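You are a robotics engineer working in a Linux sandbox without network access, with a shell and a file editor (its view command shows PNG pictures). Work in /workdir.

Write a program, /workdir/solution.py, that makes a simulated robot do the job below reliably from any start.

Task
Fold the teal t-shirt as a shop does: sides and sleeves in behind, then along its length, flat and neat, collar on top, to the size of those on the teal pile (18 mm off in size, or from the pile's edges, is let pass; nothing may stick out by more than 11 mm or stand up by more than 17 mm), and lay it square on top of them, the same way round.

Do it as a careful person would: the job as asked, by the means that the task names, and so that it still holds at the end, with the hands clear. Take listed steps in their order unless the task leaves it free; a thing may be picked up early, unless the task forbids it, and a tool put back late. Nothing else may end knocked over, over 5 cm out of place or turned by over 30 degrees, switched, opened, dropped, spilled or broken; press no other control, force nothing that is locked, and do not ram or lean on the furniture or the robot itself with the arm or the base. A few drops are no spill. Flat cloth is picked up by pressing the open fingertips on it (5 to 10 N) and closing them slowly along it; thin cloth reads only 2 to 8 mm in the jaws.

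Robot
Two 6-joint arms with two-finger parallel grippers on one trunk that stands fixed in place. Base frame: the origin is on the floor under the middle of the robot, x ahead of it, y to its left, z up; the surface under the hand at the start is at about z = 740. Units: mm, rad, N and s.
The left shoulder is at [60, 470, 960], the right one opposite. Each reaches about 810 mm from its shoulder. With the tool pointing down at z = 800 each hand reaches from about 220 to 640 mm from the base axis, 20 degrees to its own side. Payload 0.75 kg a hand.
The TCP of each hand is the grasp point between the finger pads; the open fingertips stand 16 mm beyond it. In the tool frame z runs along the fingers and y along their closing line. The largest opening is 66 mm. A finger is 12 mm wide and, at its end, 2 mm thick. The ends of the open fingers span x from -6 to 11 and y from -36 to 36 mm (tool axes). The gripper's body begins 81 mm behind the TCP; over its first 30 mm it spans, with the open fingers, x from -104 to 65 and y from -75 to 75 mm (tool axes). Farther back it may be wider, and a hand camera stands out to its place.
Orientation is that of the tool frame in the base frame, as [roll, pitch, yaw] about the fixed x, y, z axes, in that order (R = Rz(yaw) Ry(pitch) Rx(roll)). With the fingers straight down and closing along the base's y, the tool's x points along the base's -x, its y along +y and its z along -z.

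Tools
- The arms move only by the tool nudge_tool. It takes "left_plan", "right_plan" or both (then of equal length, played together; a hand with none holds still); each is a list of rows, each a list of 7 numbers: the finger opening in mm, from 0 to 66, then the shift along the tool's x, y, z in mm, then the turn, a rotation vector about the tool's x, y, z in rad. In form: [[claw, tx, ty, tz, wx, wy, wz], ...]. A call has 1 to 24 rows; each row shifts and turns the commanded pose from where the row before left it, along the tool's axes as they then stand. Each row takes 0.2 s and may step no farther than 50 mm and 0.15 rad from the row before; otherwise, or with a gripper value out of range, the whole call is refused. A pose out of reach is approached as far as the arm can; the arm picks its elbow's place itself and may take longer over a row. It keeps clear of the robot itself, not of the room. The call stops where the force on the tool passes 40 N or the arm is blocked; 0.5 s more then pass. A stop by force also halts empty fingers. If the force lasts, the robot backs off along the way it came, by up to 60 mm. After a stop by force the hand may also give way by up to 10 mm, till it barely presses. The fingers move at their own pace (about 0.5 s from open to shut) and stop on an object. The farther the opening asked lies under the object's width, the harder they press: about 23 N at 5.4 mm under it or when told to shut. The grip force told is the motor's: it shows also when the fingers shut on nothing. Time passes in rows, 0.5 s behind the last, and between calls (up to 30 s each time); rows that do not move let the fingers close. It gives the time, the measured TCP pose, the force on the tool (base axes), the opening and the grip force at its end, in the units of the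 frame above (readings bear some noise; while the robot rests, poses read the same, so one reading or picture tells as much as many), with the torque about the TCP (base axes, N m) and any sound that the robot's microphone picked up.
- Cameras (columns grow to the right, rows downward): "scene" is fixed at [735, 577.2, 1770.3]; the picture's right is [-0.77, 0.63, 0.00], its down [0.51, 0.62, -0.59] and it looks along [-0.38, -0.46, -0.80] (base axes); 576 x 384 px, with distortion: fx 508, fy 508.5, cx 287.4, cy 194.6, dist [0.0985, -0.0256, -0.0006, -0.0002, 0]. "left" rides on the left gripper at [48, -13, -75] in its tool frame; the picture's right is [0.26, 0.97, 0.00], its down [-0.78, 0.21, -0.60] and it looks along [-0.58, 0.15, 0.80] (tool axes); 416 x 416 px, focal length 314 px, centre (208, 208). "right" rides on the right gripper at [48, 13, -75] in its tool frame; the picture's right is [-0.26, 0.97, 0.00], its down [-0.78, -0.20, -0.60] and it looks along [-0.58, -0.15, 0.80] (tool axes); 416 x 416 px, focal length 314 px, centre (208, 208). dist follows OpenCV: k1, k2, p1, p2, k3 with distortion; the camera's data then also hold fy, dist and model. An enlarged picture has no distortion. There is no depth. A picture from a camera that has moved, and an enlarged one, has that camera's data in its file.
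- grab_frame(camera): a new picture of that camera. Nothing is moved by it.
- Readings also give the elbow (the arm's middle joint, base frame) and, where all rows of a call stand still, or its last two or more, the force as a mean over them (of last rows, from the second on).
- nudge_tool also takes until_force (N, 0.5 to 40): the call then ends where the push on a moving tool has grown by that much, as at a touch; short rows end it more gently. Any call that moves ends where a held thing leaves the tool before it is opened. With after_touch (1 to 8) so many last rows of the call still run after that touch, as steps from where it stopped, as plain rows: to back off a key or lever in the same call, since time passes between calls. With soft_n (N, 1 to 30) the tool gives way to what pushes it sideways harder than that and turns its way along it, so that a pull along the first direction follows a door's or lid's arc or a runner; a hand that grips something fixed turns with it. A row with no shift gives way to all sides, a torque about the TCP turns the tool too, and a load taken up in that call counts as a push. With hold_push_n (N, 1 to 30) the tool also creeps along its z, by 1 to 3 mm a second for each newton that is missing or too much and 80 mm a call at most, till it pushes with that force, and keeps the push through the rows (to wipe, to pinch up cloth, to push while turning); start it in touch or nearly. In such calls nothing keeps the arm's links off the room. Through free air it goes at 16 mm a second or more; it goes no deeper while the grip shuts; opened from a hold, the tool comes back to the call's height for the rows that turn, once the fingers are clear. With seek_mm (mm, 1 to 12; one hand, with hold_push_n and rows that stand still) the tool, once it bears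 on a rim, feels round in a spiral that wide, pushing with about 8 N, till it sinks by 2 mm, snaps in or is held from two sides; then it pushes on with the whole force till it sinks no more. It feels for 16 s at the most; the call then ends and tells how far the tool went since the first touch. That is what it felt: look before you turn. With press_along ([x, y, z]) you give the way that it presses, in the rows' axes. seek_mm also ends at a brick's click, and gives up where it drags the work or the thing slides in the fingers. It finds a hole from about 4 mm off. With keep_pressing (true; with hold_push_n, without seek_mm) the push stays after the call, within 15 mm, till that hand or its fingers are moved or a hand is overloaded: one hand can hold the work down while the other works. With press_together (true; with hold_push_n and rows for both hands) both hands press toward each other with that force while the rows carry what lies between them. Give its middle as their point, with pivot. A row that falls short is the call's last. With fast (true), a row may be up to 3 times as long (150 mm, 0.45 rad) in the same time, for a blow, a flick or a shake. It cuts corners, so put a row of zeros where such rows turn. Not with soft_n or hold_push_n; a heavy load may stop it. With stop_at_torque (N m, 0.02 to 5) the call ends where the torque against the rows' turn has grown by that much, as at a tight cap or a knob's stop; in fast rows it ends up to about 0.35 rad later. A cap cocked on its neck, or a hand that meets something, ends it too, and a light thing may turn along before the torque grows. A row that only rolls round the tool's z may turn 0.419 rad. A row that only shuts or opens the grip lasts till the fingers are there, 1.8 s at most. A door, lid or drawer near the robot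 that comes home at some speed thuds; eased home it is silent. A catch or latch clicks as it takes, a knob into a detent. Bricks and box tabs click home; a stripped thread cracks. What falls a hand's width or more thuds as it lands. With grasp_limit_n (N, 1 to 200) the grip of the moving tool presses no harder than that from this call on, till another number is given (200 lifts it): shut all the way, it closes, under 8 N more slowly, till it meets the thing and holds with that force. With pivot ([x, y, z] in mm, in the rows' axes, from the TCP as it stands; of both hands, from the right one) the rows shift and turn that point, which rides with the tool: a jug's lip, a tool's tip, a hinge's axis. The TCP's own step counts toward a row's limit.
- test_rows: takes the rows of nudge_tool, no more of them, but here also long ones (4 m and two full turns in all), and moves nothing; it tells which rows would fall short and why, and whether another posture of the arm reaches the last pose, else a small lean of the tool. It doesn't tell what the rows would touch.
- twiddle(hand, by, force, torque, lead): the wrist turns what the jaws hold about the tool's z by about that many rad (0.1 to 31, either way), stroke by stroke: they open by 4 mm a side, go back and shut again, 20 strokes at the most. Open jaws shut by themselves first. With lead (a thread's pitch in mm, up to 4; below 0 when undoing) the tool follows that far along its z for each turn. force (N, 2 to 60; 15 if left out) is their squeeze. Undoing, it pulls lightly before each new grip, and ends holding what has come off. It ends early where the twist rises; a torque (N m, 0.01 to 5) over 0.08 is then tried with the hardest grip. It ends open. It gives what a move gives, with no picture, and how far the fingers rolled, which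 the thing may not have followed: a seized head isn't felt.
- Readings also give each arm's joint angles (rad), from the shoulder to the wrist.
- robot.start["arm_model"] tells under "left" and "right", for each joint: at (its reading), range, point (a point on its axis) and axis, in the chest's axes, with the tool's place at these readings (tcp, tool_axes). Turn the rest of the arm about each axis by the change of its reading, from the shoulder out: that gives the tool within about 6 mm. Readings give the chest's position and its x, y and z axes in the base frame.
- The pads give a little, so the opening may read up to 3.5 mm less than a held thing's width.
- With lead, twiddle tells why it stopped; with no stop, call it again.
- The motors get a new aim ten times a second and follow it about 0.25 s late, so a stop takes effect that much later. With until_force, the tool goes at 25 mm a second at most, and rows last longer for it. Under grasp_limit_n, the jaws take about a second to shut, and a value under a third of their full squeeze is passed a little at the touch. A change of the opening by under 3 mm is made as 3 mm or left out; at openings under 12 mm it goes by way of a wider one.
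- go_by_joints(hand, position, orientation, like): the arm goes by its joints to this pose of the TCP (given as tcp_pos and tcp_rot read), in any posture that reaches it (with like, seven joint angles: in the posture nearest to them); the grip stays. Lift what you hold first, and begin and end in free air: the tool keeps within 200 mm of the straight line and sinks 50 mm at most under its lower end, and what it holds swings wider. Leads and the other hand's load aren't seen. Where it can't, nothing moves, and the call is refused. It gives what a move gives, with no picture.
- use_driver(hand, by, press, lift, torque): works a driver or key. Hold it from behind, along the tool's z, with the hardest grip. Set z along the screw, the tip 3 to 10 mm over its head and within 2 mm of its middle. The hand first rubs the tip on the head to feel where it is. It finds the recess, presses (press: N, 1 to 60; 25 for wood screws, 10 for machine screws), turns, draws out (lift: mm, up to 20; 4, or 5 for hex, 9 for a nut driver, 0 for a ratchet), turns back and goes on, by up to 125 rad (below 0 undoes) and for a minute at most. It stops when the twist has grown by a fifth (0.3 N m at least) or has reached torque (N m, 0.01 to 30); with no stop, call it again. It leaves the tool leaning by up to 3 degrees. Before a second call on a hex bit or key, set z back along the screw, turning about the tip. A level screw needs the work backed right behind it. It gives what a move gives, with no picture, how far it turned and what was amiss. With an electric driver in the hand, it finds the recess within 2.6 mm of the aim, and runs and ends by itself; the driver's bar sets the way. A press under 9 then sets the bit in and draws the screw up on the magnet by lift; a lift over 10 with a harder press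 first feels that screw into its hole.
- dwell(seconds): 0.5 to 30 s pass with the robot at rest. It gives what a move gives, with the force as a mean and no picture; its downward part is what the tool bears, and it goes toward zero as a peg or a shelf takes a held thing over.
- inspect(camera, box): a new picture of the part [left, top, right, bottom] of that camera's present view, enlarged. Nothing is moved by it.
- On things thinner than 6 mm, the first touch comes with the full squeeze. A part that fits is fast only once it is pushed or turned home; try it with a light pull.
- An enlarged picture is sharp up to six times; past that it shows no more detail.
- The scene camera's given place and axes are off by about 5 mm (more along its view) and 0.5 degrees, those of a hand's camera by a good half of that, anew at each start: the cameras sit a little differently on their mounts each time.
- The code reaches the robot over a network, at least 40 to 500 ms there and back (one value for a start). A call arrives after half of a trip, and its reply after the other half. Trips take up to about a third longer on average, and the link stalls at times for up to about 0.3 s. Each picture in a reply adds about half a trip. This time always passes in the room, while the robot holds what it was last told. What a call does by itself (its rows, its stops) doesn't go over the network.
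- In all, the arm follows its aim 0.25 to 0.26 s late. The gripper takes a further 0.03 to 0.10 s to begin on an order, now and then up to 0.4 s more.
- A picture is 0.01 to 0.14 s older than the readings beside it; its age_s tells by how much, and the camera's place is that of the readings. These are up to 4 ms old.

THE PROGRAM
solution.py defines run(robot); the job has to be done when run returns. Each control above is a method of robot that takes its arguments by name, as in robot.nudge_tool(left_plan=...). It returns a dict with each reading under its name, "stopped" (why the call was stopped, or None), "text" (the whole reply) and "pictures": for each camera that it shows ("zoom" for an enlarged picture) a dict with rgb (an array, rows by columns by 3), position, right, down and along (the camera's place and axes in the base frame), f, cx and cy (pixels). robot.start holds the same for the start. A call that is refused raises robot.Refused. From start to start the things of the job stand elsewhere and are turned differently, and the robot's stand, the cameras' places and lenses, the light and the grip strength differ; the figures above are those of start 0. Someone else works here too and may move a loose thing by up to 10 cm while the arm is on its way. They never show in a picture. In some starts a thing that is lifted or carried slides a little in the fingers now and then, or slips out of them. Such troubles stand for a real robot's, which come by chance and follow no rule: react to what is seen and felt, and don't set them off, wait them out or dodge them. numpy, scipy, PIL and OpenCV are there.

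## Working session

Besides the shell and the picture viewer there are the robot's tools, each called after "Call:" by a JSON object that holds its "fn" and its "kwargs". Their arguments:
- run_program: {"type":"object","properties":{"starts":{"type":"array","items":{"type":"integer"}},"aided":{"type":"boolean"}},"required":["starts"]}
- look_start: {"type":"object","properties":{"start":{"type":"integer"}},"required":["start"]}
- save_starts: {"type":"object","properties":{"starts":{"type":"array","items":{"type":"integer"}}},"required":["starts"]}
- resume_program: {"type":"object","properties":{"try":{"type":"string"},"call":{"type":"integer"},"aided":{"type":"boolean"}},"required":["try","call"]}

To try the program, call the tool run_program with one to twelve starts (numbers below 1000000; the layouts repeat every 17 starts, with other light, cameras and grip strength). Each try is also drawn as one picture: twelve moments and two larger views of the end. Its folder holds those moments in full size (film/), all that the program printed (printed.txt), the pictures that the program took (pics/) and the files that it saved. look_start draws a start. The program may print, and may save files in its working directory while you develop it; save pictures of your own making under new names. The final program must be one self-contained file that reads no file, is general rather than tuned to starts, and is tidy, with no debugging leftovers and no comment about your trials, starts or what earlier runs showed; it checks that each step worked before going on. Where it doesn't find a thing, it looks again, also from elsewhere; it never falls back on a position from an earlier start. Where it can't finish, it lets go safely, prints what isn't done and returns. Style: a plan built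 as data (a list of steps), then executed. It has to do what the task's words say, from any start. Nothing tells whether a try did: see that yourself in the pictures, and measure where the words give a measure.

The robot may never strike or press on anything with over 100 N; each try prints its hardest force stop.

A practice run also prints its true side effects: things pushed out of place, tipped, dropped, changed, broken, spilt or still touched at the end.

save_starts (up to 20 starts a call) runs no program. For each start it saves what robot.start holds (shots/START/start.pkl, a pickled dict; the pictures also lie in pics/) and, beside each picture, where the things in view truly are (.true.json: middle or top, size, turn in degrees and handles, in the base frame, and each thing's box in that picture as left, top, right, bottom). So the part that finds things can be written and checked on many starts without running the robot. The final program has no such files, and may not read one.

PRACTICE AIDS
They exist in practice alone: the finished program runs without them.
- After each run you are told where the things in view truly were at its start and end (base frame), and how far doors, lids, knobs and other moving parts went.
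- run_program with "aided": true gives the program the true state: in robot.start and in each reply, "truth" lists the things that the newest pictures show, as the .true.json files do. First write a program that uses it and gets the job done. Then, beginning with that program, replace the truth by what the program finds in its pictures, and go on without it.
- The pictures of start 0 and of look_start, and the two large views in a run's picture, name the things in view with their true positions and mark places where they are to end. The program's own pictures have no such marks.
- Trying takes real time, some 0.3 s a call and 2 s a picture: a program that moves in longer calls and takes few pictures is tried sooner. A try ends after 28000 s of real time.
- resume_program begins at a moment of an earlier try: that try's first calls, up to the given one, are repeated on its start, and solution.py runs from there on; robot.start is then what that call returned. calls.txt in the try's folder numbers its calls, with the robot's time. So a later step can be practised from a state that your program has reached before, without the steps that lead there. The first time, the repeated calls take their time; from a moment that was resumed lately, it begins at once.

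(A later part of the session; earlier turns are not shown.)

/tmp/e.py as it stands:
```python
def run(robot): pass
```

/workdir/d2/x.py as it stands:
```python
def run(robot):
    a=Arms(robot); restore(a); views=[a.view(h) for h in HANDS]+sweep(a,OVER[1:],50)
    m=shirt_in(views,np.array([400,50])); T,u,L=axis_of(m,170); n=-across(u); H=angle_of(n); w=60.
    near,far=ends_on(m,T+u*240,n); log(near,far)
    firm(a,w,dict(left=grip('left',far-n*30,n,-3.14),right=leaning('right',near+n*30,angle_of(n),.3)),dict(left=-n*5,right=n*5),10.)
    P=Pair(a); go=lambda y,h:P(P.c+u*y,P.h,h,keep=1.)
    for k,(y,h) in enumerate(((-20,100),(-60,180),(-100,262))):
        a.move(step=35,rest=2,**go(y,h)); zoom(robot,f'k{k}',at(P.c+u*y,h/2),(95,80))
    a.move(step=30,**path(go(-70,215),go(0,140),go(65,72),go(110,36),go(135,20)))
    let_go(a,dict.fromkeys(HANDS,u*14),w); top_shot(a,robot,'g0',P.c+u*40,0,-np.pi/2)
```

```bash
cd /workdir; cat d3/e.py
```

```text
# ---------------------------------------------------------------- the steps

OVERVIEW = [((340, 215, 1260), (340, 100), 1.57), ((450, 215, 1230), (610, 100), 1.57)]
SURVEY = [((300, 250, 1250), (450, 200), -2.4), ((330, 300, 1150), (480, 250), 0), ((450, 250, 1050), (500, 300), 0),
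          ((330, 520, 1200), (480, 560), 0), ((400, 500, 1250), (450, 520), 1.7), ((330, 330, 1250), (480, 200), 1.57)] + OVERVIEW
STRIP_EDGE, STRIP_TURN = np.array([279., 102.]), 0.145


class Job:
    """What the steps share: the arms, the pile's place and where it belongs, and the shirt as last seen."""

    def __init__(self, robot):
        self.arms = Arms(robot)
        self.pile = self.home = self.shirt = None
        self.first_way, self.regrasps, self.on_pile = (0, 1), 1, False

    def sweep(self, stations, middle=0.):
        """Views from the left hand's stations and their mirror images for the right hand."""
        views = []
        for (x, y, z), (to_x, to_y), down in stations:
            views += self.arms.look(**{h: looking(h, [x, middle + s * y, z], [to_x, middle + s * to_y], s * down)
                                       for h, s in SIDE.items()})
        return views

    def find_shirt(self, views, height=0.):
        pieces = Map(views, height).pieces(footprint(self.pile, 18))
        expect(pieces, 'the shirt is not in sight')
        self.shirt = pieces[0]
        return self.shirt

    def overview(self, middle=0., height=0., name='o'):
        order = -1 if self.arms.where('left')[0] > 430 else 1
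        views = self.sweep(OVERVIEW[::order], middle)
        record(self, views, name, middle)  # DEV
        return self.find_shirt(views, height)

    def find_pile(self, near, turned=0.):
        """Looks down on the pile, again if it is not where it was expected; it may have turned less than meant."""
        for _ in range(3):
            views = self.arms.look(right=looking_down('right', near[:2]))
            pieces = Map(views, PILE_TOP + (11 if self.on_pile else -5)).pieces(least=15000)
            expect(pieces, 'the pile is not in sight')
            turns = near[2] + np.arange(min(-turned, 0) - 0.3, max(-turned, 0) + 0.3, 0.025)
            self.pile, fit = fit_pile(np.any([piece.mask for piece in pieces], 0), near, turns, 7 * self.on_pile)
            record_pile(self, views, fit)  # DEV
            if np.linalg.norm((self.pile - near)[:2]) < 45:
                break
            near, turned = self.pile, 0.
        expect(fit > 0.3, 'the pile is not in sight')
        return views

    def slide_pile(self, goal, weights, fence):
        for count in range(6):
            off = off_goal(self.pile, goal, weights)[0]
            if off < 15 + 2 * count:
                break
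            push, cost = next_push(self.pile, goal, weights, fence)
            log('PUSH', self.pile.round(2), goal.round(2), round(off), 'cost', round(cost), push.places[-1, 0].round(2))  # DEV
            if off < 30 and cost > 1.5 * off - 8:
                break
            push_pile(self.arms, push)
            self.find_pile(push.places[-1, 0], push.places[-1, 0, 2] - self.pile[2])
        return off_goal(self.pile, goal, weights)[0]


def survey(job):
    """Calibrates the arms on the table's marks, and finds the pile and the shirt."""
    views = []
    for middle in (0., -120., 120.):
        views += job.sweep(SURVEY if not views else SURVEY[3:], middle)
        agreeing = [job.arms.calibration.fit(views, reach) for reach in (70, 16)][-1]
        log(agreeing)  # DEV
        for piece in Map(views, PILE_TOP - 5).pieces():
            emblem = piece.emblem()
            if emblem is not None:
                place, size = piece.box(angle_of(piece.middle - emblem))
                log('PIECE', place.round(2), size.round(), round(piece.area / size.prod(), 2))  # DEV
                if np.abs(size / 2 - PILE_HALF).max() < 22 and piece.area > 0.8 * size.prod():
                    job.pile = place
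        if job.pile is not None and min(agreeing.values()) >= 40:
            break
    draw(views, 'm0.png')  # DEV
    expect(job.pile is not None, 'the teal pile is not in sight')
    job.find_shirt(views[-6:])


def tip_pose(hand, shirt, toward, depth):
    tip, out = shirt.tip(toward)
    yaws = sorted((angle_of(out), angle_of(-out)), key=lambda yaw: abs(wrap(yaw - azimuth(hand, tip))))
    return pinch_pose(hand, tip - depth * out, yaws)


def take_tip(job, hand, toward, viewpoint, depth=20., shirt=None):
    """Pinches the shirt where it reaches farthest that way, looking anew before each further try."""
    for extra in (0, 8, 16, 40):
        q = tip_pose(hand, shirt or job.find_shirt(job.arms.look(**{hand: viewpoint})), toward, depth + extra)
        shirt = None
        if q is not None:
            job.arms.pinch(44., 7., **{hand: q})
            if job.arms.holds(hand):
                return
            job.arms.release([hand], OPEN)
    raise Trouble('the fingers did not get a corner of the shirt')


def take_corner(job):
    """The left hand takes the shirt by an outer point."""
    ways = [w for w in (job.first_way, (0, 1), (-1, 1), (-1, 0), (1, 0)) if tip_pose('left', job.shirt, w, 20) is not None]
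    expect(ways, 'the shirt lies out of reach')
    tip = job.shirt.tip(ways[0])[0]
    viewpoint = looking('left', [max(tip[0] - 60, 270), tip[1] + 50, 1020], tip)
    job.arms.move(left=viewpoint, right=looking('right', [380, -330, 1100], [420, -100]))
    take_tip(job, 'left', ways[0], viewpoint)


def take_diagonal(job):
    """Hung by one point and trailed aside, the shirt ends in its farthest corner, which the other hand takes."""
    arms, holder = job.arms, 'left'
    for _ in range(job.regrasps):
        free, s = OTHER[holder], SIDE[holder]
        if arms.gap[free] == 0:
            arms.release([free], OPEN, rise=40)
        arms.carry(**{holder: [arms.aim(holder, 150) + shift([-20, -s * 40]), aloft(holder, [350, -s * 50, 1200]),
                               aloft(holder, [320, -s * 110, 1355])],
                      free: [looking(free, [380, -s * 380, 1100], [420, -s * 150])] * 3})
        viewpoint = looking(free, [360, -s * 130, 1080], [380, -s * 30])
        trail = ((320, -110, 1300), (340, 60, 1235), (380, 220, 1110), (400, 390, 960))
        arms.carry(**{holder: [aloft(holder, [x, s * y, z]) for x, y, z in trail],
                      free: [arms.aim(free)] * 2 + [looking(free, [380, -s * 250, 1080], [400, -s * 60]), viewpoint]})
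        take_tip(job, free, (0, -s), viewpoint, 24.)
        holder = free
    arms.carry(**{holder: arms.aim(holder, 150), OTHER[holder]: aloft(OTHER[holder], [380, -SIDE[holder] * 350, 1080])})


def take_sleeves(job):
    """Laid out by its diagonal, the shirt trails its free sleeve near the hand that has the hem, which changes over."""
    arms, middle = job.arms, 115.
    stations = ((330, 1190), (280, 1160), (290, 1110), (420, 1040), (590, 870))
    arms.carry(**{h: [aloft(h, [x, middle + s * 245, z]) for x, z in stations] for h, s in SIDE.items()})
    for hand in ('right', 'left'):
        s = SIDE[hand]
        viewpoint = looking(hand, [350, middle + s * 225, 1130], [380, middle + s * 105])
        arms.move(gaps={hand: OPEN}, **{hand: [arms.aim(hand), arms.aim(hand), arms.aim(hand, 100) + shift([-30, 0]), viewpoint]})
        shirt = job.find_shirt([arms.view(hand)])
        record(job, KEPT_VIEWS[-1:], 'm2')  # DEV
        if hand == 'left' or shirt.tip((-1, 0))[0][1] < middle + 10:
            take_tip(job, hand, (-1, s * 0.36), viewpoint, shirt=shirt)
            break
        take_tip(job, hand, (0.7, -1), looking(hand, [500, -180, 1080], [530, -80]), 24.)
    other = OTHER[hand]
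    arms.carry(**{hand: arms.aim(hand, 230) + shift([0, -80 if hand == 'right' else 0]),
                  other: aloft(other, [500, 280 if other == 'left' else -210, 1020], -0.9 * SIDE[other])})


def side_by_side(middle, half, height, turned=0., inward=0.3):
    line = way(np.pi / 2 + turned)
    return {h: fingers_at(h, np.array(middle) + s * half * line, height, turned - s * np.pi / 2, -s * inward * line)
            for h, s in SIDE.items()}


def lay_by_sleeves(job):
    """Lays the shirt down away from the robot, so that its hem lies flat in front."""
    y = np.clip(job.pile[1] + 415, 0, 40)
    stations = ((380, 205, 470), (250, 225, 460))
    job.arms.carry(**path(*[side_by_side((x, y), half, height) for x, half, height in stations]))
    job.arms.carry(**path(*[side_by_side((x, y), 225, height) for x, height in ((250, 400), (400, 290), (560, 120), (625, 25))]))
    job.arms.release(HANDS, 44.)
    shirt = job.overview(name='m4')
    width = np.linalg.norm(shirt.tip((-1, 1))[0] - shirt.tip((-1, -1))[0])
    log('M4', round(width), shirt.area, shirt.tip((-1, 1))[0], shirt.tip((-1, -1))[0])  # DEV
    expect(290 < width < 385 and shirt.area > 103000, 'the hem does not lie spread')


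def pinch_near(hand, xy, inward, yaw, **options):
    """The pose for a pinch at xy, or as little farther inward as the arm needs."""
    for depth in (0, 6, 12, 20, 30):
        q = pinch_pose(hand, xy + depth * inward, [yaw], most_turn=0.5, **options)
        if q is not None:
            log('TAKE', hand, xy.round(), round(yaw, 2), depth, q.round(2))  # DEV
            return q
    raise Trouble('the cloth lies out of reach')


def lay_by_hem(job):
    """Hangs the shirt by the corners of its hem and lays it down toward the robot, flat with the collar away."""
    arms = job.arms
    corners = {h: job.shirt.tip((-1, s))[0] for h, s in SIDE.items()}
    line = unit(corners['left'] - corners['right'])
    up = -across(line)
    arms.grasp(34., {h: pinch_near(h, corners[h] + 17 * up - 14 * s * line, up, angle_of(-s * line)) for h, s in SIDE.items()},
               dict.fromkeys(HANDS, 8 * up))
    half = Pair(arms).span / 2 + 4
    rising = (((340, 0), half - 4, 170), ((480, 0), half, 380), ((620, -4), half, 485), ((722, -8), half, 475, -0.06))
    arms.carry(rest=2, **path(*[side_by_side(*station) for station in rising]))
    sinking = ((665, 425), (570, 360), (470, 280), (380, 180), (308, 82), (281, 32))
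    arms.carry(**path(*[side_by_side((x, 56 - 0.088 * x), half, height, -0.085) for x, height in sinking]))
    arms.move(25, **side_by_side((270, 32), half, 6, -0.085, 0.15))
    arms.release(HANDS, 46., (-14, 0))
    shirt = job.overview(15., name='m5')
    hem, along = body_of(shirt)
    widths = np.diff(shirt.edges(hem, along, np.arange(40, 250, 30)), axis=0)[0]
    length, emblem = shirt.span(hem, along)[1], shirt.emblem()
    log('M5', hem.round(), along.round(3), widths.round(), round(length), None if emblem is None else spin(emblem - hem, -angle_of(along)).round())  # DEV
    expect(np.abs(widths - 348).max() < 32 and 435 < length < 505, 'the shirt does not lie flat')
    if emblem is None:
        job.first_way = (-1, -1)
    expect(emblem is not None, 'the shirt lies face down')
    expect(np.abs(spin(emblem - hem, -angle_of(along)) - [length - 168, 0]).max() < 25, 'the shirt does not lie straight')


def body_of(shirt):
    """The middle of the spread shirt's hem, and the way from there to its collar."""
    middle, along = shirt.axis(shirt.middle, way(-0.08), np.arange(-170, 1, 10))
    return middle + along * shirt.span(middle, along, 120)[0], along


def tuck_first_side(job):
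    """Hangs the shirt by the line of the first fold, turns it across and lays it down over that side and sleeve."""
    arms, width = job.arms, V['sw']
    hem, along = body_of(job.shirt)
    right = -across(along)
    at_hem, at_collar = (hem + right * (half - 9) for half in V['halves'])
    ends = job.shirt.span(at_hem, along, 6)[0] + 18, job.shirt.span(at_collar, along, 6)[1] - 21
    poses = {'left': pinch_near('left', at_hem + along * ends[0], along, angle_of(along)),
             'right': pinch_near('right', at_collar + along * ends[1], -along, angle_of(along))}
    arms.grasp(width, poses, {'left': 6 * along, 'right': -6 * along}, least=2.3)
    pair, out, heading = Pair(arms), way(STRIP_TURN), np.pi / 2 + STRIP_TURN
    end = STRIP_EDGE + out * (width / 2 + 5)
    arms.carry(rest=3, **path(pair(pair.middle + [3, 10], pair.heading, 70, keep=1),
                              pair(pair.middle + [5, 45], pair.heading - 0.3, 180, keep=0.5),
                              pair((480, 25), heading + 0.65, 300), pair((575, 110), heading + 0.2, 378),
                              pair(end + 338 * out, heading, 366, slack=-3)))

    def laying(ahead, height):
        return pair(end + ahead * out, heading, height, min(0.35, V['lean1'] + ahead / 300), (0, -0.4 * (ahead < 200)), slack=-3)

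    arms.carry(38, **path(*[laying(*p) for p in ((310, 305), (250, 238), (195, 168), (160, 125), (95, 70), (50, 35))]))
    arms.move(25, **path(laying(14, 16), laying(0, 10)))
    arms.settle(**laying(0, 10))
    arms.release(HANDS, width + 4, -out * V['wipe1'])
    shirt = job.overview(STRIP_EDGE[1], 3., name='f0')
    edge, along = near_edge_of(shirt)
    far, near = shirt.edges(edge, along, np.arange(-180, 201, 20))
    emblem = shirt.emblem()
    log('F0', edge.round(), along.round(3), near.round(), (near - far)[-9:].round(), shirt.span(edge, along).round(), None if emblem is None else spin(emblem - edge, -angle_of(along)).round())  # DEV
    expect(emblem is not None and np.abs(near).max() < 20 and np.abs(far[-8:] + 275).max() < 40, 'the first side is not tucked in well')


def near_edge_of(shirt):
    return shirt.axis(STRIP_EDGE + 100 * way(STRIP_TURN), way(np.pi / 2 + STRIP_TURN), np.arange(-170, 171, 10), (0, 1))


def tuck_second_side(job):
    """Lifts the line of the second fold until that side and sleeve hang, and lays it back over them."""
    arms, width = job.arms, V['sw']
    edge, along = near_edge_of(job.shirt)
    out = -across(along)
    at_hem, at_collar = (edge + out * (2 * half - 15) for half in V['halves'])
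    ends = job.shirt.span(at_hem, along, 6)[1] - 18, job.shirt.span(at_collar, along, 6)[0] + 21
    poses = {'left': pinch_near('left', at_hem + along * ends[0], -along, angle_of(-along)),
             'right': pinch_near('right', at_collar + along * ends[1], along, angle_of(along))}
    arms.grasp(width, poses, {'left': -6 * along, 'right': 6 * along}, least=2.3)
    pair = Pair(arms)
    end = pair.middle - out * ((pair.middle - (at_hem + at_collar) / 2) @ out + V['short'])

    def over(back, height):
        return pair(end - back * out, pair.heading, height, keep=1., slack=-3)

    arms.carry(35, rest=2, **path(over(18, 42), over(53, 95), over(98, 133), over(128, V['apex'])))
    arms.carry(28, **path(*[over(back, height) for back, height in ((124, 112), (87, 66), (47, 34), (13, 16), (0, 10))]))
    arms.settle(**over(0, 10))
    arms.release(HANDS, width + 4, out * V['wipe2'])
    shirt = job.overview(STRIP_EDGE[1], 6., name='f1')
    collar, along = strip_of(shirt, along)
    widths = np.diff(shirt.edges(collar, along, np.arange(50, 451, 25)), axis=0)[0]
    emblem = shirt.emblem()
    log('F1', collar.round(), along.round(3), widths.round(), shirt.span(collar, along).round(), None if emblem is None else spin(emblem - collar, -angle_of(along)).round())  # DEV
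    expect(emblem is not None and 150 < widths.min() and widths.max() < 250, 'the second side is not tucked in well')


def strip_of(shirt, along):
    """The middle of the strip's collar end, and the way from there along the strip."""
    half = np.diff(shirt.span(shirt.middle, along))[0] / 2 - 45
    middle, along = shirt.axis(shirt.middle, along, np.linspace(-half, half, 30))
    return middle + along * shirt.span(middle, along)[0], along


def fetch_pile(job):
    """Slides the pile up to the strip's collar, where both hands reach it."""
    collar, along = strip_of(job.shirt, way(np.pi / 2 + STRIP_TURN))
    job.arms.move(left=parked('left'), right=job.arms.aim('right'))
    job.find_pile(job.pile)
    job.home = job.pile if job.home is None else job.home
    beside, line = collar - along * (PILE_HALF[1] + 15), across(along)
    goal = np.append(beside + line * (V['px'] - beside[0]) / line[0], V['pa'])
    off = job.slide_pile(goal, np.array([0.9, 0.9, 75]), (collar, along))
    log('FETCHED', job.pile.round(2), goal.round(2), round(off))  # DEV
    expect(off < 40, 'the pile did not come near enough')
    if ((footprint(job.pile, 0) & job.shirt.mask).sum() > 20):
        log('TOUCH')  # DEV


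def fold_onto_pile(job):
    """Hangs the strip by the line of its cross fold and lays it on the pile with the collar on top."""
    arms, width, place, top, chest, name = job.arms, V['lw'], job.pile, PILE_TOP, V['chest'], 'g1'
    collar, along = strip_of(job.shirt, way(np.pi / 2 + STRIP_TURN))
    line = -across(along)
    right, left = job.shirt.edges(collar, along, chest + np.arange(-40, 1, 10)).mean(1)
    crease, half = collar + along * chest - line * (right + left) / 2, V['half']
    leans = {'left': np.arccos((2 * half - 58) / 142) - 0.75, 'right': 0.72}
    poses = {h: pinch_near(h, crease + s * half * line, -s * line, angle_of(-s * line) + V['loff'] * (s > 0), height=4., least_lean=leans[h])
             for h, s in SIDE.items()}
    lean = leans['left']
    arms.move(gaps=dict.fromkeys(HANDS, width), **{h: poses[h] + shift(s * 40 * line, 150) for h, s in SIDE.items()})
    arms.grasp(width, poses, {h: s * 3 * line for h, s in SIDE.items()}, V['lpush'], least=4.6)
    pair, forward = Pair(arms), way(place[2])
    skew, length = wrap(pair.heading - angle_of(line)), (pair.middle - collar) @ along
    heading = place[2] + np.pi / 2 + 0.7 * skew
    end = place[:2] - forward * (length / 2 - 20) + across(forward) * ((pair.middle - crease) @ line)
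    log('FOLD', 'skew', round(skew, 3), 'length', round(length), 'half', round(half), 'lean', round(lean, 2), 'end', end.round())  # DEV

    def both(middle, heading, height, forward=0., slack=V['slack']):
        reached = -pair(middle, heading, height, forward, (lean, lean), slack=slack)['left'][3:5] @ way(heading)
        return pair(middle, heading, height, forward, (lean, max(reached, leans['right'])), slack=slack)

    toward = -along * V['peel'] if np.cos(pair.heading - heading) > 0.5 else 0. * along
    hang = next((d for d in range(V['hang'], 200, -4) if reaches('left', both(end + forward * d, heading, top + 252)['left'])), 200)
    log('HANG', hang)  # DEV
    hanging = both(end + forward * hang, heading, top + 252)
    arms.carry(35, **path(*[both(pair.middle + toward * share, pair.heading, height, slack=8) for share, height in ((0.2, 60), (0.7, 170), (1, 260))]))
    arms.carry(35, **path(both((pair.middle + toward + end + forward * hang) / 2, (pair.heading + heading) / 2, top + 265, slack=8),
                          both(end + forward * hang, heading, top + 252, slack=8)))
    arms.settle(**hanging)
    zoom(arms.robot, name + 'h', at(end + forward * hang, top + 130), (80, 75))  # DEV
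    tilt = next((t for t in np.arange(V['flean'], -0.3, -0.05) if reaches('left', both(end - 22 * forward, heading, top + 15, t)['left'])), -0.3)
    log('TILT', round(tilt, 2))  # DEV
    lags = arms.lags(**hanging)
    stations = [both(end + forward * hang * share, heading, top + height, max(tilt, 0.35 * share))
                for share, height in ((0.89, 203), (0.64, 138), (0.36, 74), (0.16, 38))]
    arms.carry(30, **{h: [q + lags[h] * [1, 1, 0.5, 0, 0, 0] for q in qs] for h, qs in path(*stations).items()})
    job.on_pile = top > 0
    for _ in range(2):
        arms.settle(**both(end, heading, top + V['plow'], tilt))
    arms.release(HANDS, V['lgap'], -forward * V['lwipe'])
    arms.move(**{h: [arms.aim(h, 40) + shift([30, s * 70]), aloft(h, [380, place[1] + s * 260, 1080])] for h, s in SIDE.items()})
    views = job.find_pile(place)
    record_packet(job, views, place, PILE_TOP, 'g1')  # DEV
    job.seen_off, job.pile = job.pile - place, place


def return_pile(job):
    """Slides the pile back to where it stood."""
    off = job.slide_pile(job.home, np.array([0.7, 0.7, 55]), (np.array([0., 60.]), way(np.pi / 2)))
    job.arms.move(**{h: parked(h) for h in HANDS})
    expect(off < 35, 'the pile is not back in its place')


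def start_over(job):
    """Leaves the shirt loose in the middle of the table, the hands empty and the pile in its place."""
    arms = job.arms
    holder = next((h for h in HANDS if arms.holds(h)), None)
    free = [h for h in HANDS if h != holder]
    arms.release(free, OPEN, rise=90)
    arms.move(**{h: parked(h) for h in free})
    if holder is None and job.on_pile:
        holder, spot = 'right', job.pile[:2] + spin(np.array([70., 60.]), job.pile[2])
        arms.grasp(50., {holder: pinch_near(holder, spot, -way(job.pile[2]), job.pile[2], height=PILE_TOP + 8)},
                   {holder: -20 * way(job.pile[2])})
    if holder:
        lowering = ((340, -60, 1300), (320, 60, 1340), (350, 70, 1150), (370, 110, 960), (380, 190, 830))
        arms.move(**{holder: [arms.aim(holder, 100)] + [aloft(holder, p) for p in lowering]})
        arms.release([holder], OPEN)
    job.on_pile, job.regrasps = False, 2
    job.overview(40., name='r')
    if job.home is not None:
        return_pile(job)


# ---------------------------------------------------------------- the plan

PLAN = [('take the shirt by a corner', take_corner),
        ('take the opposite corner', take_diagonal),
        ('take both sleeves', take_sleeves),
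        ('lay the shirt out by its sleeves', lay_by_sleeves),
        ('lay it flat by its hem', lay_by_hem),
        ('tuck in the first side and sleeve', tuck_first_side),
        ('tuck in the second side and sleeve', tuck_second_side),
        ('slide the pile within reach', fetch_pile),
        ('fold the shirt along its length onto the pile', fold_onto_pile),
        ('slide the pile back', return_pile)]


def run(robot):
    choose_variant(robot)  # DEV
    job = Job(robot)
    survey(job)
    for attempt in range(3):
        try:
            if attempt:
                start_over(job)
            for name, step in PLAN:
                log('STEP', name)  # DEV
                step(job)
                job.first_way = (0.45, 1)
            break
        except Trouble as trouble:
            print(f'{name}: {trouble}')
            log('TROUBLE', name, trouble)  # DEV
            if job.arms.reading['time_s'] > 200:
                break
        except Exception:  # DEV
            import traceback; log('CRASH', traceback.format_exc()); break  # DEV
    finish(job)  # DEV
```

```bash
cd /workdir; ls; cat pk.py g.py hang.py; ls runs* 2>/dev/null | head -30; cat d3/x.py
```

```text
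__pycache__
b.sh
d2
d3
dev
endp.py
errs.py
g.py
gaps.py
gp.py
hang.py
ld.py
m3.sh
mk.sh
mock.py
mont.py
neck.py
pics
pk.py
pushes.py
r.py
runs
shots
sim
solution.py
start0
t_fit.py
import sys,re,numpy as np,ast
def spin(v,a):
    c,s=np.cos(a),np.sin(a); v=np.asarray(v,float); return np.stack([v[...,0]*c-v[...,1]*s,v[...,0]*s+v[...,1]*c],-1)
for s in sys.argv[2].split(','):
    try: L=open(f'/workdir/runs/{sys.argv[1]}_start{s}/log.txt').read().split('\n')
    except: continue
    slab=None
    for i,l in enumerate(L):
        if l.startswith('layout'): V=ast.literal_eval(l[l.index('{'):])
        if 'SLAB' in l:
            c=ast.literal_eval(l[l.index('['):l.index(']')+1]); 
            if c[2]>765: slab=(np.array(c[:2]),np.radians(float(l.split(']')[1])+90))
        if l.startswith('FOLD'): fold=l
        if l.startswith('HANG'): hang=l
        if l.startswith('TILT'): tilt=l
        if 'TRUTH g1z' in l:
            t=ast.literal_eval(l[l.index('{'):]); f=lambda P:spin(np.array(P)[...,:2]-slab[0],-slab[1]).round().astype(int).tolist()
            print(s,{k:V[k] for k in sys.argv[3].split(',')} if len(sys.argv)>3 else '',hang,tilt,'top',t['top_z'],'cz',t['centre'][2],'c',f(t['centre']),'corners',f(t['corners']),'own',f(t['own_corners']),'neck',f(t['neck']))
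import sys,cv2,numpy as np,os
run=sys.argv[1]; starts=sys.argv[2].split(','); names=sys.argv[3].split(','); H=int(sys.argv[4]) if len(sys.argv)>4 else 300
rows=[]
for s in starts:
    row=[]
    for n in names:
        im=cv2.imread(f'/workdir/runs/{run}_start{s}/{n}.png')
        if im is None: continue
        if im.shape[:2]==(420,760): im=im[70:390,90:500]
        im=cv2.resize(im,(im.shape[1]*H//im.shape[0],H),interpolation=cv2.INTER_AREA); cv2.putText(im,f'{s} {n}',(3,12),0,0.45,(0,255,255)); row.append(im)
    if row: rows.append(np.hstack(row))
cols=int(sys.argv[5]) if len(sys.argv)>5 else 1
W=max(r.shape[1] for r in rows); rows=[np.pad(r,((0,0),(0,W-r.shape[1]),(0,0))) for r in rows]
while len(rows)%cols: rows.append(rows[0]*0)
cv2.imwrite('/tmp/a.png',np.vstack([np.hstack(rows[k:k+cols]) for k in range(0,len(rows),cols)]))
import sys,re,numpy as np,ast
sys.path.insert(0,'/workdir')
exec(open('d3/a.py').read())
num=lambda t:np.array([float(x) for x in re.findall(r'-?\d+\.?\d*(?:e-?\d+)?',t)])
def hands(l):
    o={}
    for p in l.split('|')[1:]:
        o[p.strip()[0]]=num(p)[:6]
    return o
np.set_printoptions(suppress=True,linewidth=250)
for s in sys.argv[2].split(','):
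    try: L=open(f'/workdir/runs/{sys.argv[1]}_start{s}/log.txt').read().split('\n')
    except: continue
    on=False
    for i,l in enumerate(L):
        if 'TRUTH' in l and not on and 'g1' not in l: strip=ast.literal_eval(l[l.index('{'):])
        if l.startswith('F1'): f1=l
        if l.startswith('STEP fold the'): on=True; seq=[]
        if not on: continue
        if l.startswith(' t '): seq.append(hands(l))
        if l.startswith('PAIR'):
            p=num(l); mid,head=p[:2],p[3]
            f=lambda P:spin(np.array(P)[...,:2]-mid,-(head-np.pi/2)).round().astype(int).tolist()
            print(s,'span',p[2],'STRIP neck',f(strip['neck']),'hem',f(strip['own_corners'][:2]))
        if 'TRUTH g1h' in l:
            t=ast.literal_eval(l[l.index('{'):]); a,b=fingertips(seq[-1]['l']),fingertips(seq[-1]['r'])
            mid=(a+b)/2; head=angle_of(a-b)
            f=lambda P:np.concatenate([spin(np.array(P)[...,:2]-mid[:2],-(head-np.pi/2)),np.array(P)[...,2:]-mid[2]],-1).round().astype(int).tolist()
            print('    HANG head',round(head-np.pi/2,2),'span',round(np.linalg.norm(a-b)),'dz',round(a[2]-b[2]),'neck',f(t['neck']),'hem',f(t['own_corners'][:2]),'mid',mid.round()); seq=[]; hm=mid
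        if 'TRUTH g1z' in l:
            t=ast.literal_eval(l[l.index('{'):])
            two=[q for q in seq if len(q)==2]; q=two[-4]
            a,b=fingertips(q['l']),fingertips(q['r']); mid=(a+b)/2; head=angle_of(a-b)
            f=lambda P:np.concatenate([spin(np.array(P)[...,:2]-mid[:2],-(head-np.pi/2)),np.array(P)[...,2:]-mid[2]],-1).round().astype(int).tolist()
            print('    END head',round(head-np.pi/2,2),'span',round(np.linalg.norm(a-b)),'dz',round(a[2]-b[2]),'neck',f(t['neck']),'hem',f(t['own_corners'][:2]),'mid',mid.round(),'hangmid',f(hm),'course',round(angle_of(hm-mid),2)); on=False
002_start4
003_start0
004_start0
005_start0
005_start1
005_start15
005_start4
005_start6
005_start7
006_start0
006_start11
006_start13
006_start2
006_start8
006_start9
007_start0
007_start11
007_start13
007_start9
008_start0
008_start11
008_start13
008_start2
008_start8
008_start9
009_start0
009_start13
009_start4
009_start7
009_start9
def run(robot):
    L=layout(shirt_of(robot.start)); n=[0,2,7,9,11,13,16,10].index(L); V.update(glide=(3.,5.)[n%2],plean=(.3,.2)[n//2%2]); log('layout',L,V)
    job=Job(robot)
    try:
        survey(job); log('STEP slide')
        job.arms.move(left=parked('left'), right=job.arms.aim('right'))
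        job.find_pile(job.pile); job.home=job.pile
        off=job.slide_pile(np.array([388.,-245,.22]),np.array([.9,.9,75]),(np.array([430.,-122]),way(np.pi/2+.16))); log('FETCHED',off)
        return_pile(job)
    except Exception:
        import traceback; log('CRASH', traceback.format_exc())
    finish(job)
```

```bash
cd /workdir; python3 pk.py 019 17,18,19,21,22,23,24,26,28,30,32,33 half,loff,halves,short; for s in 17 18 19 21 22 23 24 26 28 30 32 33; do echo == $s; grep -E "^(F0|F1|FOLD|PACKET|FETCHED|TROUBLE)" runs/019_start$s/log.txt; done; python3 g.py 019 17,18,19,21,26,28,30,32,33 g1,g1z 300 3
```

```text
17 {'half': 48, 'loff': 0.25, 'halves': (104, 99), 'short': 3} HANG 236 TILT 0.05 top 828.0 cz 798.0 c [-3, -9] corners [[-96, 92], [-126, -83], [89, -119], [111, 87]] own [[91, -8], [96, -95], [46, -3], [54, -4]] neck [107, -21]
18 {'half': 58, 'loff': 0.25, 'halves': (107, 102), 'short': 3} HANG 236 TILT 0.15 top 817.0 cz 794.0 c [-2, -9] corners [[-103, 93], [-128, -79], [74, -141], [112, 120]] own [[123, 88], [92, -76], [77, -37], [50, 7]] neck [112, -24]
19 {'half': 48, 'loff': 0.1, 'halves': (103, 103), 'short': 3} HANG 236 TILT 0.1 top 826.0 cz 797.0 c [4, 3] corners [[-103, 86], [-110, -86], [100, -109], [120, 100]] own [[116, 95], [107, -38], [67, 12], [61, 14]] neck [119, -8]
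21 {'half': 58, 'loff': 0.1, 'halves': (104, 99), 'short': 3} HANG 236 TILT 0.1 top 821.0 cz 797.0 c [-2, -7] corners [[-98, 85], [-123, -84], [80, -120], [125, 87]] own [[130, 58], [97, -88], [25, -10], [59, 4]] neck [107, -14]
22 {'half': 48, 'loff': 0.25, 'halves': (107, 102), 'short': 3} HANG 208 TILT 0.05 top 824.0 cz 794.0 c [-52, 18] corners [[-152, 82], [-136, -92], [57, -75], [15, 141]] own [[34, 57], [59, 2], [-17, 0], [5, 46]] neck [51, 23]
23 {'half': 58, 'loff': 0.25, 'halves': (103, 103), 'short': 3} HANG 236 TILT 0.2 top 817.0 cz 791.0 c [1, -66] corners [[-96, 35], [-127, -134], [79, -185], [127, 24]] own [[124, -15], [85, -123], [58, -85], [52, -52]] neck [116, -79]
26 {'half': 58, 'loff': 0.1, 'halves': (107, 102), 'short': -3} HANG 236 TILT 0.1 top 821.0 cz 797.0 c [-1, -6] corners [[-99, 97], [-129, -77], [70, -143], [107, 104]] own [[109, 18], [90, -96], [58, -8], [78, 1]] neck [108, -28]
28 {'half': 48, 'loff': 0.25, 'halves': (103, 103), 'short': -3} HANG 232 TILT 0.1 top 831.0 cz 800.0 c [-14, -11] corners [[-98, 81], [-125, -85], [77, -116], [94, 60]] own [[83, 28], [55, -45], [50, -1], [42, 45]] neck [90, -3]
30 {'half': 58, 'loff': 0.25, 'halves': (104, 99), 'short': -3} HANG 236 TILT 0.15 top 821.0 cz 796.0 c [-6, 2] corners [[-105, 83], [-118, -87], [102, -90], [95, 117]] own [[119, 50], [71, -87], [41, -21], [39, -16]] neck [110, 8]
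32 {'half': 48, 'loff': 0.1, 'halves': (107, 102), 'short': -3} HANG 236 TILT 0.05 top 843.0 cz 796.0 c [5, -1] corners [[-88, 89], [-122, -76], [66, -126], [126, 86]] own [[126, 86], [103, -71], [49, 2], [117, 52]] neck [111, -33]
33 {'half': 58, 'loff': 0.1, 'halves': (103, 103), 'short': -3} HANG 236 TILT 0.1 top 824.0 cz 796.0 c [0, -2] corners [[-109, 90], [-120, -90], [93, -124], [107, 110]] own [[104, 20], [96, -50], [50, -13], [50, 6]] neck [116, -4]
== 17
F0 [289. 103.] [-0.169  0.986] [ 2.  2.  1. -1. -1. -2. -1. -0.  0. -1. -0. -0. -1. -1.  0.  1.  1.  0.  1.  1.] [274. 273. 273. 274. 274. 275. 275. 276. 275.] [-250.  231.] [-85. -96.]
F1 [ 424. -127.] [-0.152  0.988] [180. 182. 184. 185. 182. 182. 184. 185. 185. 187. 188. 189. 190. 192. 194. 196. 195.] [  0. 481.] [168.  -5.]
FETCHED [ 390.41 -265.21    0.27] [ 388.   -256.06    0.22] 9
FOLD skew -0.046 length 244 half 48 lean 0.55 end [ 292. -292.]
PACKET g1 [ 390.41 -265.21    0.27] len [-125.  118.] edges [ -90.  -98. -105. -110. -113. -117. -115.] [ 95.  94.  99. 102. 106. 109.  99.] emblem [-44.  -2.]
== 18
F0 [296. 104.] [-0.163  0.987] [ 3.  2.  0. -1. -1. -1. -2. -2. -1.  1.  0.  1.  0.  1.  1.  0. -1. -1. -2. -3.] [277. 276. 276. 273. 272. 271. 270. 268. 268.] [-245.  235.] [ -83. -102.]
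F1 [ 432. -118.] [-0.152  0.988] [191. 188. 186. 185. 184. 181. 184. 184. 187. 189. 191. 193. 194. 195. 196. 199. 201.] [  0. 478.] [163. -11.]
FETCHED [ 388.28 -263.83    0.27] [ 388.   -248.59    0.22] 14
FOLD skew -0.02 length 243 half 58 lean 0.4 end [ 290. -290.]
PACKET g1 [ 388.28 -263.83    0.27] len [-121.  124.] edges [ -95. -104. -113. -119. -129. -137. -109.] [ 97. 104. 109. 115. 118. 121. 121.] emblem [-38.  -2.]
== 19
F0 [289. 103.] [-0.206  0.979] [ 2.  1.  1. -1. -0. -1. -1. -0. -1.  1.  0.  0.  0.  0.  0. -0.  0.  0.  0. -1.] [268. 267. 266. 265. 265. 264. 262. 260. 259.] [-250.  227.] [-89. -92.]
F1 [ 436. -120.] [-0.197  0.98 ] [200. 198. 196. 195. 192. 191. 193. 191. 192. 193. 194. 194. 197. 198. 199. 203. 203.] [ -0. 475.] [161.  -2.]
FETCHED [ 398.27 -263.44    0.25] [ 388.   -254.46    0.22] 12
FOLD skew -0.023 length 245 half 48 lean 0.55 end [ 298. -286.]
PACKET g1 [ 398.27 -263.44    0.25] len [-118.  124.] edges [ -91.  -93.  -98. -100. -105. -109. -108.] [ 97. 104. 107. 111. 113. 116. 113.] emblem [-29.   1.]
== 21
F0 [288. 103.] [-0.148  0.989] [ 1.  2. -0. -0. -1. -2.  0.  0.  1.  0.  1.  0. -0.  0. -0.  1.  1. -1. -0. -1.] [279. 277. 277. 275. 275. 275. 272. 271. 272.] [-256.  227.] [ -92. -108.]
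F1 [ 420. -137.] [-0.139  0.99 ] [185. 184. 184. 181. 180. 178. 181. 182. 182. 184. 186. 186. 188. 190. 191. 191. 188.] [ -0. 485.] [166. -19.]
FETCHED [ 387.35 -271.9     0.23] [ 388.   -264.57    0.22] 7
FOLD skew -0.049 length 245 half 58 lean 0.4 end [ 288. -295.]
PACKET g1 [ 387.35 -271.9     0.23] len [-121.  123.] edges [ -90.  -93.  -98.  -99. -102. -104.  -98.] [ 98. 105. 111. 116. 116. 114. 106.] emblem [-43.  14.]
== 22
F0 [292. 104.] [-0.143  0.99 ] [ 4.  1.  0. -1.  0. -0. -1. -2. -1. -0.  1.  0.  1.  1. -0.  0.  0.  1.  1.  2.] [275. 274. 275. 273. 274. 273. 274. 275. 277.] [-247.  229.] [-84. -97.]
F1 [ 431. -126.] [-0.145  0.989] [193. 192. 191. 192. 192. 193. 192. 194. 194. 195. 197. 198. 198. 198. 200. 202. 204.] [  0. 477.] [165.  -9.]
FETCHED [ 394.66 -276.5     0.17] [ 388.   -255.32    0.22] 20
FOLD skew -0.013 length 244 half 48 lean 0.55 end [ 293. -291.]
PACKET g1 [ 394.66 -276.5     0.17] len [-110.  143.] edges [-133. -139. -147. -154. -157. -160. -158.] [63. 68. 72. 76. 81. 86. 90.] emblem None
== 23
F0 [292. 104.] [-0.16   0.987] [ 1.  0.  1. -0. -2. -1. -0.  0.  1.  1.  1.  0.  1.  0.  0. -1. -0. -1. -0. -1.] [270. 268. 266. 265. 262. 262. 261. 261. 261.] [-248.  233.] [-84. -97.]
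F1 [ 430. -124.] [-0.161  0.987] [191. 189. 189. 187. 184. 183. 181. 182. 184. 185. 187. 187. 189. 191. 191. 192. 192.] [ -0. 477.] [166.  -7.]
FETCHED [ 392.18 -256.88    0.21] [ 388.   -254.88    0.22] 4
FOLD skew -0.032 length 243 half 58 lean 0.4 end [ 292. -275.]
PACKET g1 [ 392.18 -256.88    0.21] len [-119.  124.] edges [ -91.  -99. -105. -112. -118. -126. -108.] [102. 113. 126. 138. 150. 159. 146.] emblem [-39.  -6.]
== 24
F0 [287. 103.] [-0.19   0.982] [ 2. -0.  0. -1. -2. -0. -0. -1. -1.  1.  1.  0. -0.  1. -0. -0.  0. -1. -1. -3.] [269. 269. 269. 268. 267. 267. 266. 265. 262.] [-269.  204.] [-108.  -98.]
F1 [ 435. -143.] [-0.176  0.984] [192. 191. 188. 188. 186. 184. 184. 184. 184. 186. 186. 189. 191. 190. 193. 195. 196.] [  0. 475.] [164.  -7.]
FETCHED [ 393.27 -287.46    0.19] [ 388.   -275.01    0.22] 12
FOLD skew -0.013 length 243 half 48 lean 0.55 end [ 293. -304.]
TROUBLE fold the shirt along its length onto the pile a hand fell short of its aim
== 26
F0 [290. 104.] [-0.2   0.98] [ 6.  3. -0.  0. -1. -2. -1. -1. -2. -1.  1.  1.  1.  1.  0.  0.  0.  0. -2. -4.] [276. 275. 275. 276. 276. 276. 278. 278. 276.] [-256.  222.] [-93. -98.]
F1 [ 443. -126.] [-0.185  0.983] [199. 197. 195. 192. 189. 188. 191. 189. 190. 192. 194. 196. 198. 200. 202. 205. 206.] [  0. 475.] [165.  -7.]
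FETCHED [ 393.28 -267.03    0.28] [ 388.   -260.69    0.22] 8
FOLD skew -0.068 length 244 half 58 lean 0.4 end [ 294. -293.]
PACKET g1 [ 393.28 -267.03    0.28] len [-125.  123.] edges [ -92. -103. -110. -116. -121. -131. -109.] [100.  98. 102. 105. 110. 113. 112.] emblem [-39.   2.]
== 28
F0 [292. 104.] [-0.166  0.986] [ 2.  1.  1.  0.  0. -1. -0.  0. -1.  0. -0. -1. -0. -1. -1. -0.  1.  1.  2.  1.] [272. 272. 271. 270. 270. 270. 270. 272. 269.] [-251.  229.] [-88. -99.]
F1 [ 436. -125.] [-0.167  0.986] [201. 202. 201. 199. 197. 195. 193. 193. 193. 193. 190. 191. 195. 197. 199. 198. 197.] [  0. 479.] [165.  -7.]
FETCHED [ 392.38 -268.73    0.19] [ 388.   -256.76    0.22] 12
FOLD skew -0.032 length 243 half 48 lean 0.55 end [ 292. -286.]
PACKET g1 [ 392.38 -268.73    0.19] len [-124.  112.] edges [ -97. -104. -106. -108. -112. -114.  -98.] [69. 74. 79. 84. 88. 93. 94.] emblem [-75.  -9.]
TROUBLE slide the pile back the pile is not back in its place
== 30
F0 [289. 103.] [-0.147  0.989] [ 2.  1.  0.  1. -0. -1. -0. -1. -1. -1.  0.  1.  0.  1.  0. -1.  1. -0. -1. -2.] [274. 273. 274. 273. 271. 273. 273. 269. 269.] [-253.  227.] [-90. -98.]
F1 [ 425. -132.] [-0.126  0.992] [193. 193. 191. 190. 188. 188. 188. 188. 189. 192. 192. 195. 195. 196. 197. 194. 196.] [ -0. 480.] [166.  -9.]
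FETCHED [ 398.33 -268.32    0.24] [ 388.   -259.48    0.22] 12
FOLD skew -0.028 length 246 half 58 lean 0.4 end [ 298. -289.]
PACKET g1 [ 398.33 -268.32    0.24] len [-121.  118.] edges [ -91.  -92.  -95.  -98.  -98. -103.  -93.] [ 96. 101. 111. 117. 123. 126. 121.] emblem [-39.  13.]
== 32
F0 [294. 104.] [-0.167  0.986] [ 2.  2.  2.  0.  1. -0. -2. -1. -2. -0. -1. -1. -1.  0. -0.  0.  1.  2.  3.  3.] [277. 276. 277. 274. 275. 274. 276. 276. 276.] [-251.  229.] [ -88. -101.]
F1 [ 433. -126.] [-0.151  0.989] [196. 192. 188. 193. 182. 178. 181. 181. 183. 185. 187. 189. 191. 193. 196. 198. 202.] [ -0. 479.] [165. -10.]
FETCHED [ 389.18 -265.67    0.29] [ 388.   -256.34    0.22] 10
FOLD skew -0.016 length 242 half 48 lean 0.55 end [ 292. -293.]
PACKET g1 [ 389.18 -265.67    0.29] len [-122.  117.] edges [ -88.  -91.  -99. -104. -111. -114.  -93.] [ 95. 100. 104. 109. 113. 114. 115.] emblem [-49.  -5.]
== 33
F0 [290. 104.] [-0.163  0.987] [ 3.  2.  1. -0. -0. -1. -1. -1. -2. -2. -1. -0.  0.  1.  1.  1.  1.  0.  1. -2.] [274. 273. 274. 275. 274. 274. 273. 273. 270.] [-251.  228.] [-92. -96.]
F1 [ 433. -127.] [-0.158  0.987] [199. 199. 197. 196. 194. 191. 194. 194. 196. 197. 197. 198. 199. 201. 201. 203. 201.] [  0. 478.] [164.  -6.]
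FETCHED [ 381.93 -272.93    0.24] [ 388.   -258.1     0.22] 14
FOLD skew -0.04 length 245 half 58 lean 0.4 end [ 282. -294.]
PACKET g1 [ 381.93 -272.93    0.24] len [-121.  124.] edges [ -95. -102. -103. -106. -110. -115. -119.] [ 97.  98. 101. 106. 110. 113. 115.] emblem [-36.   5.]
```

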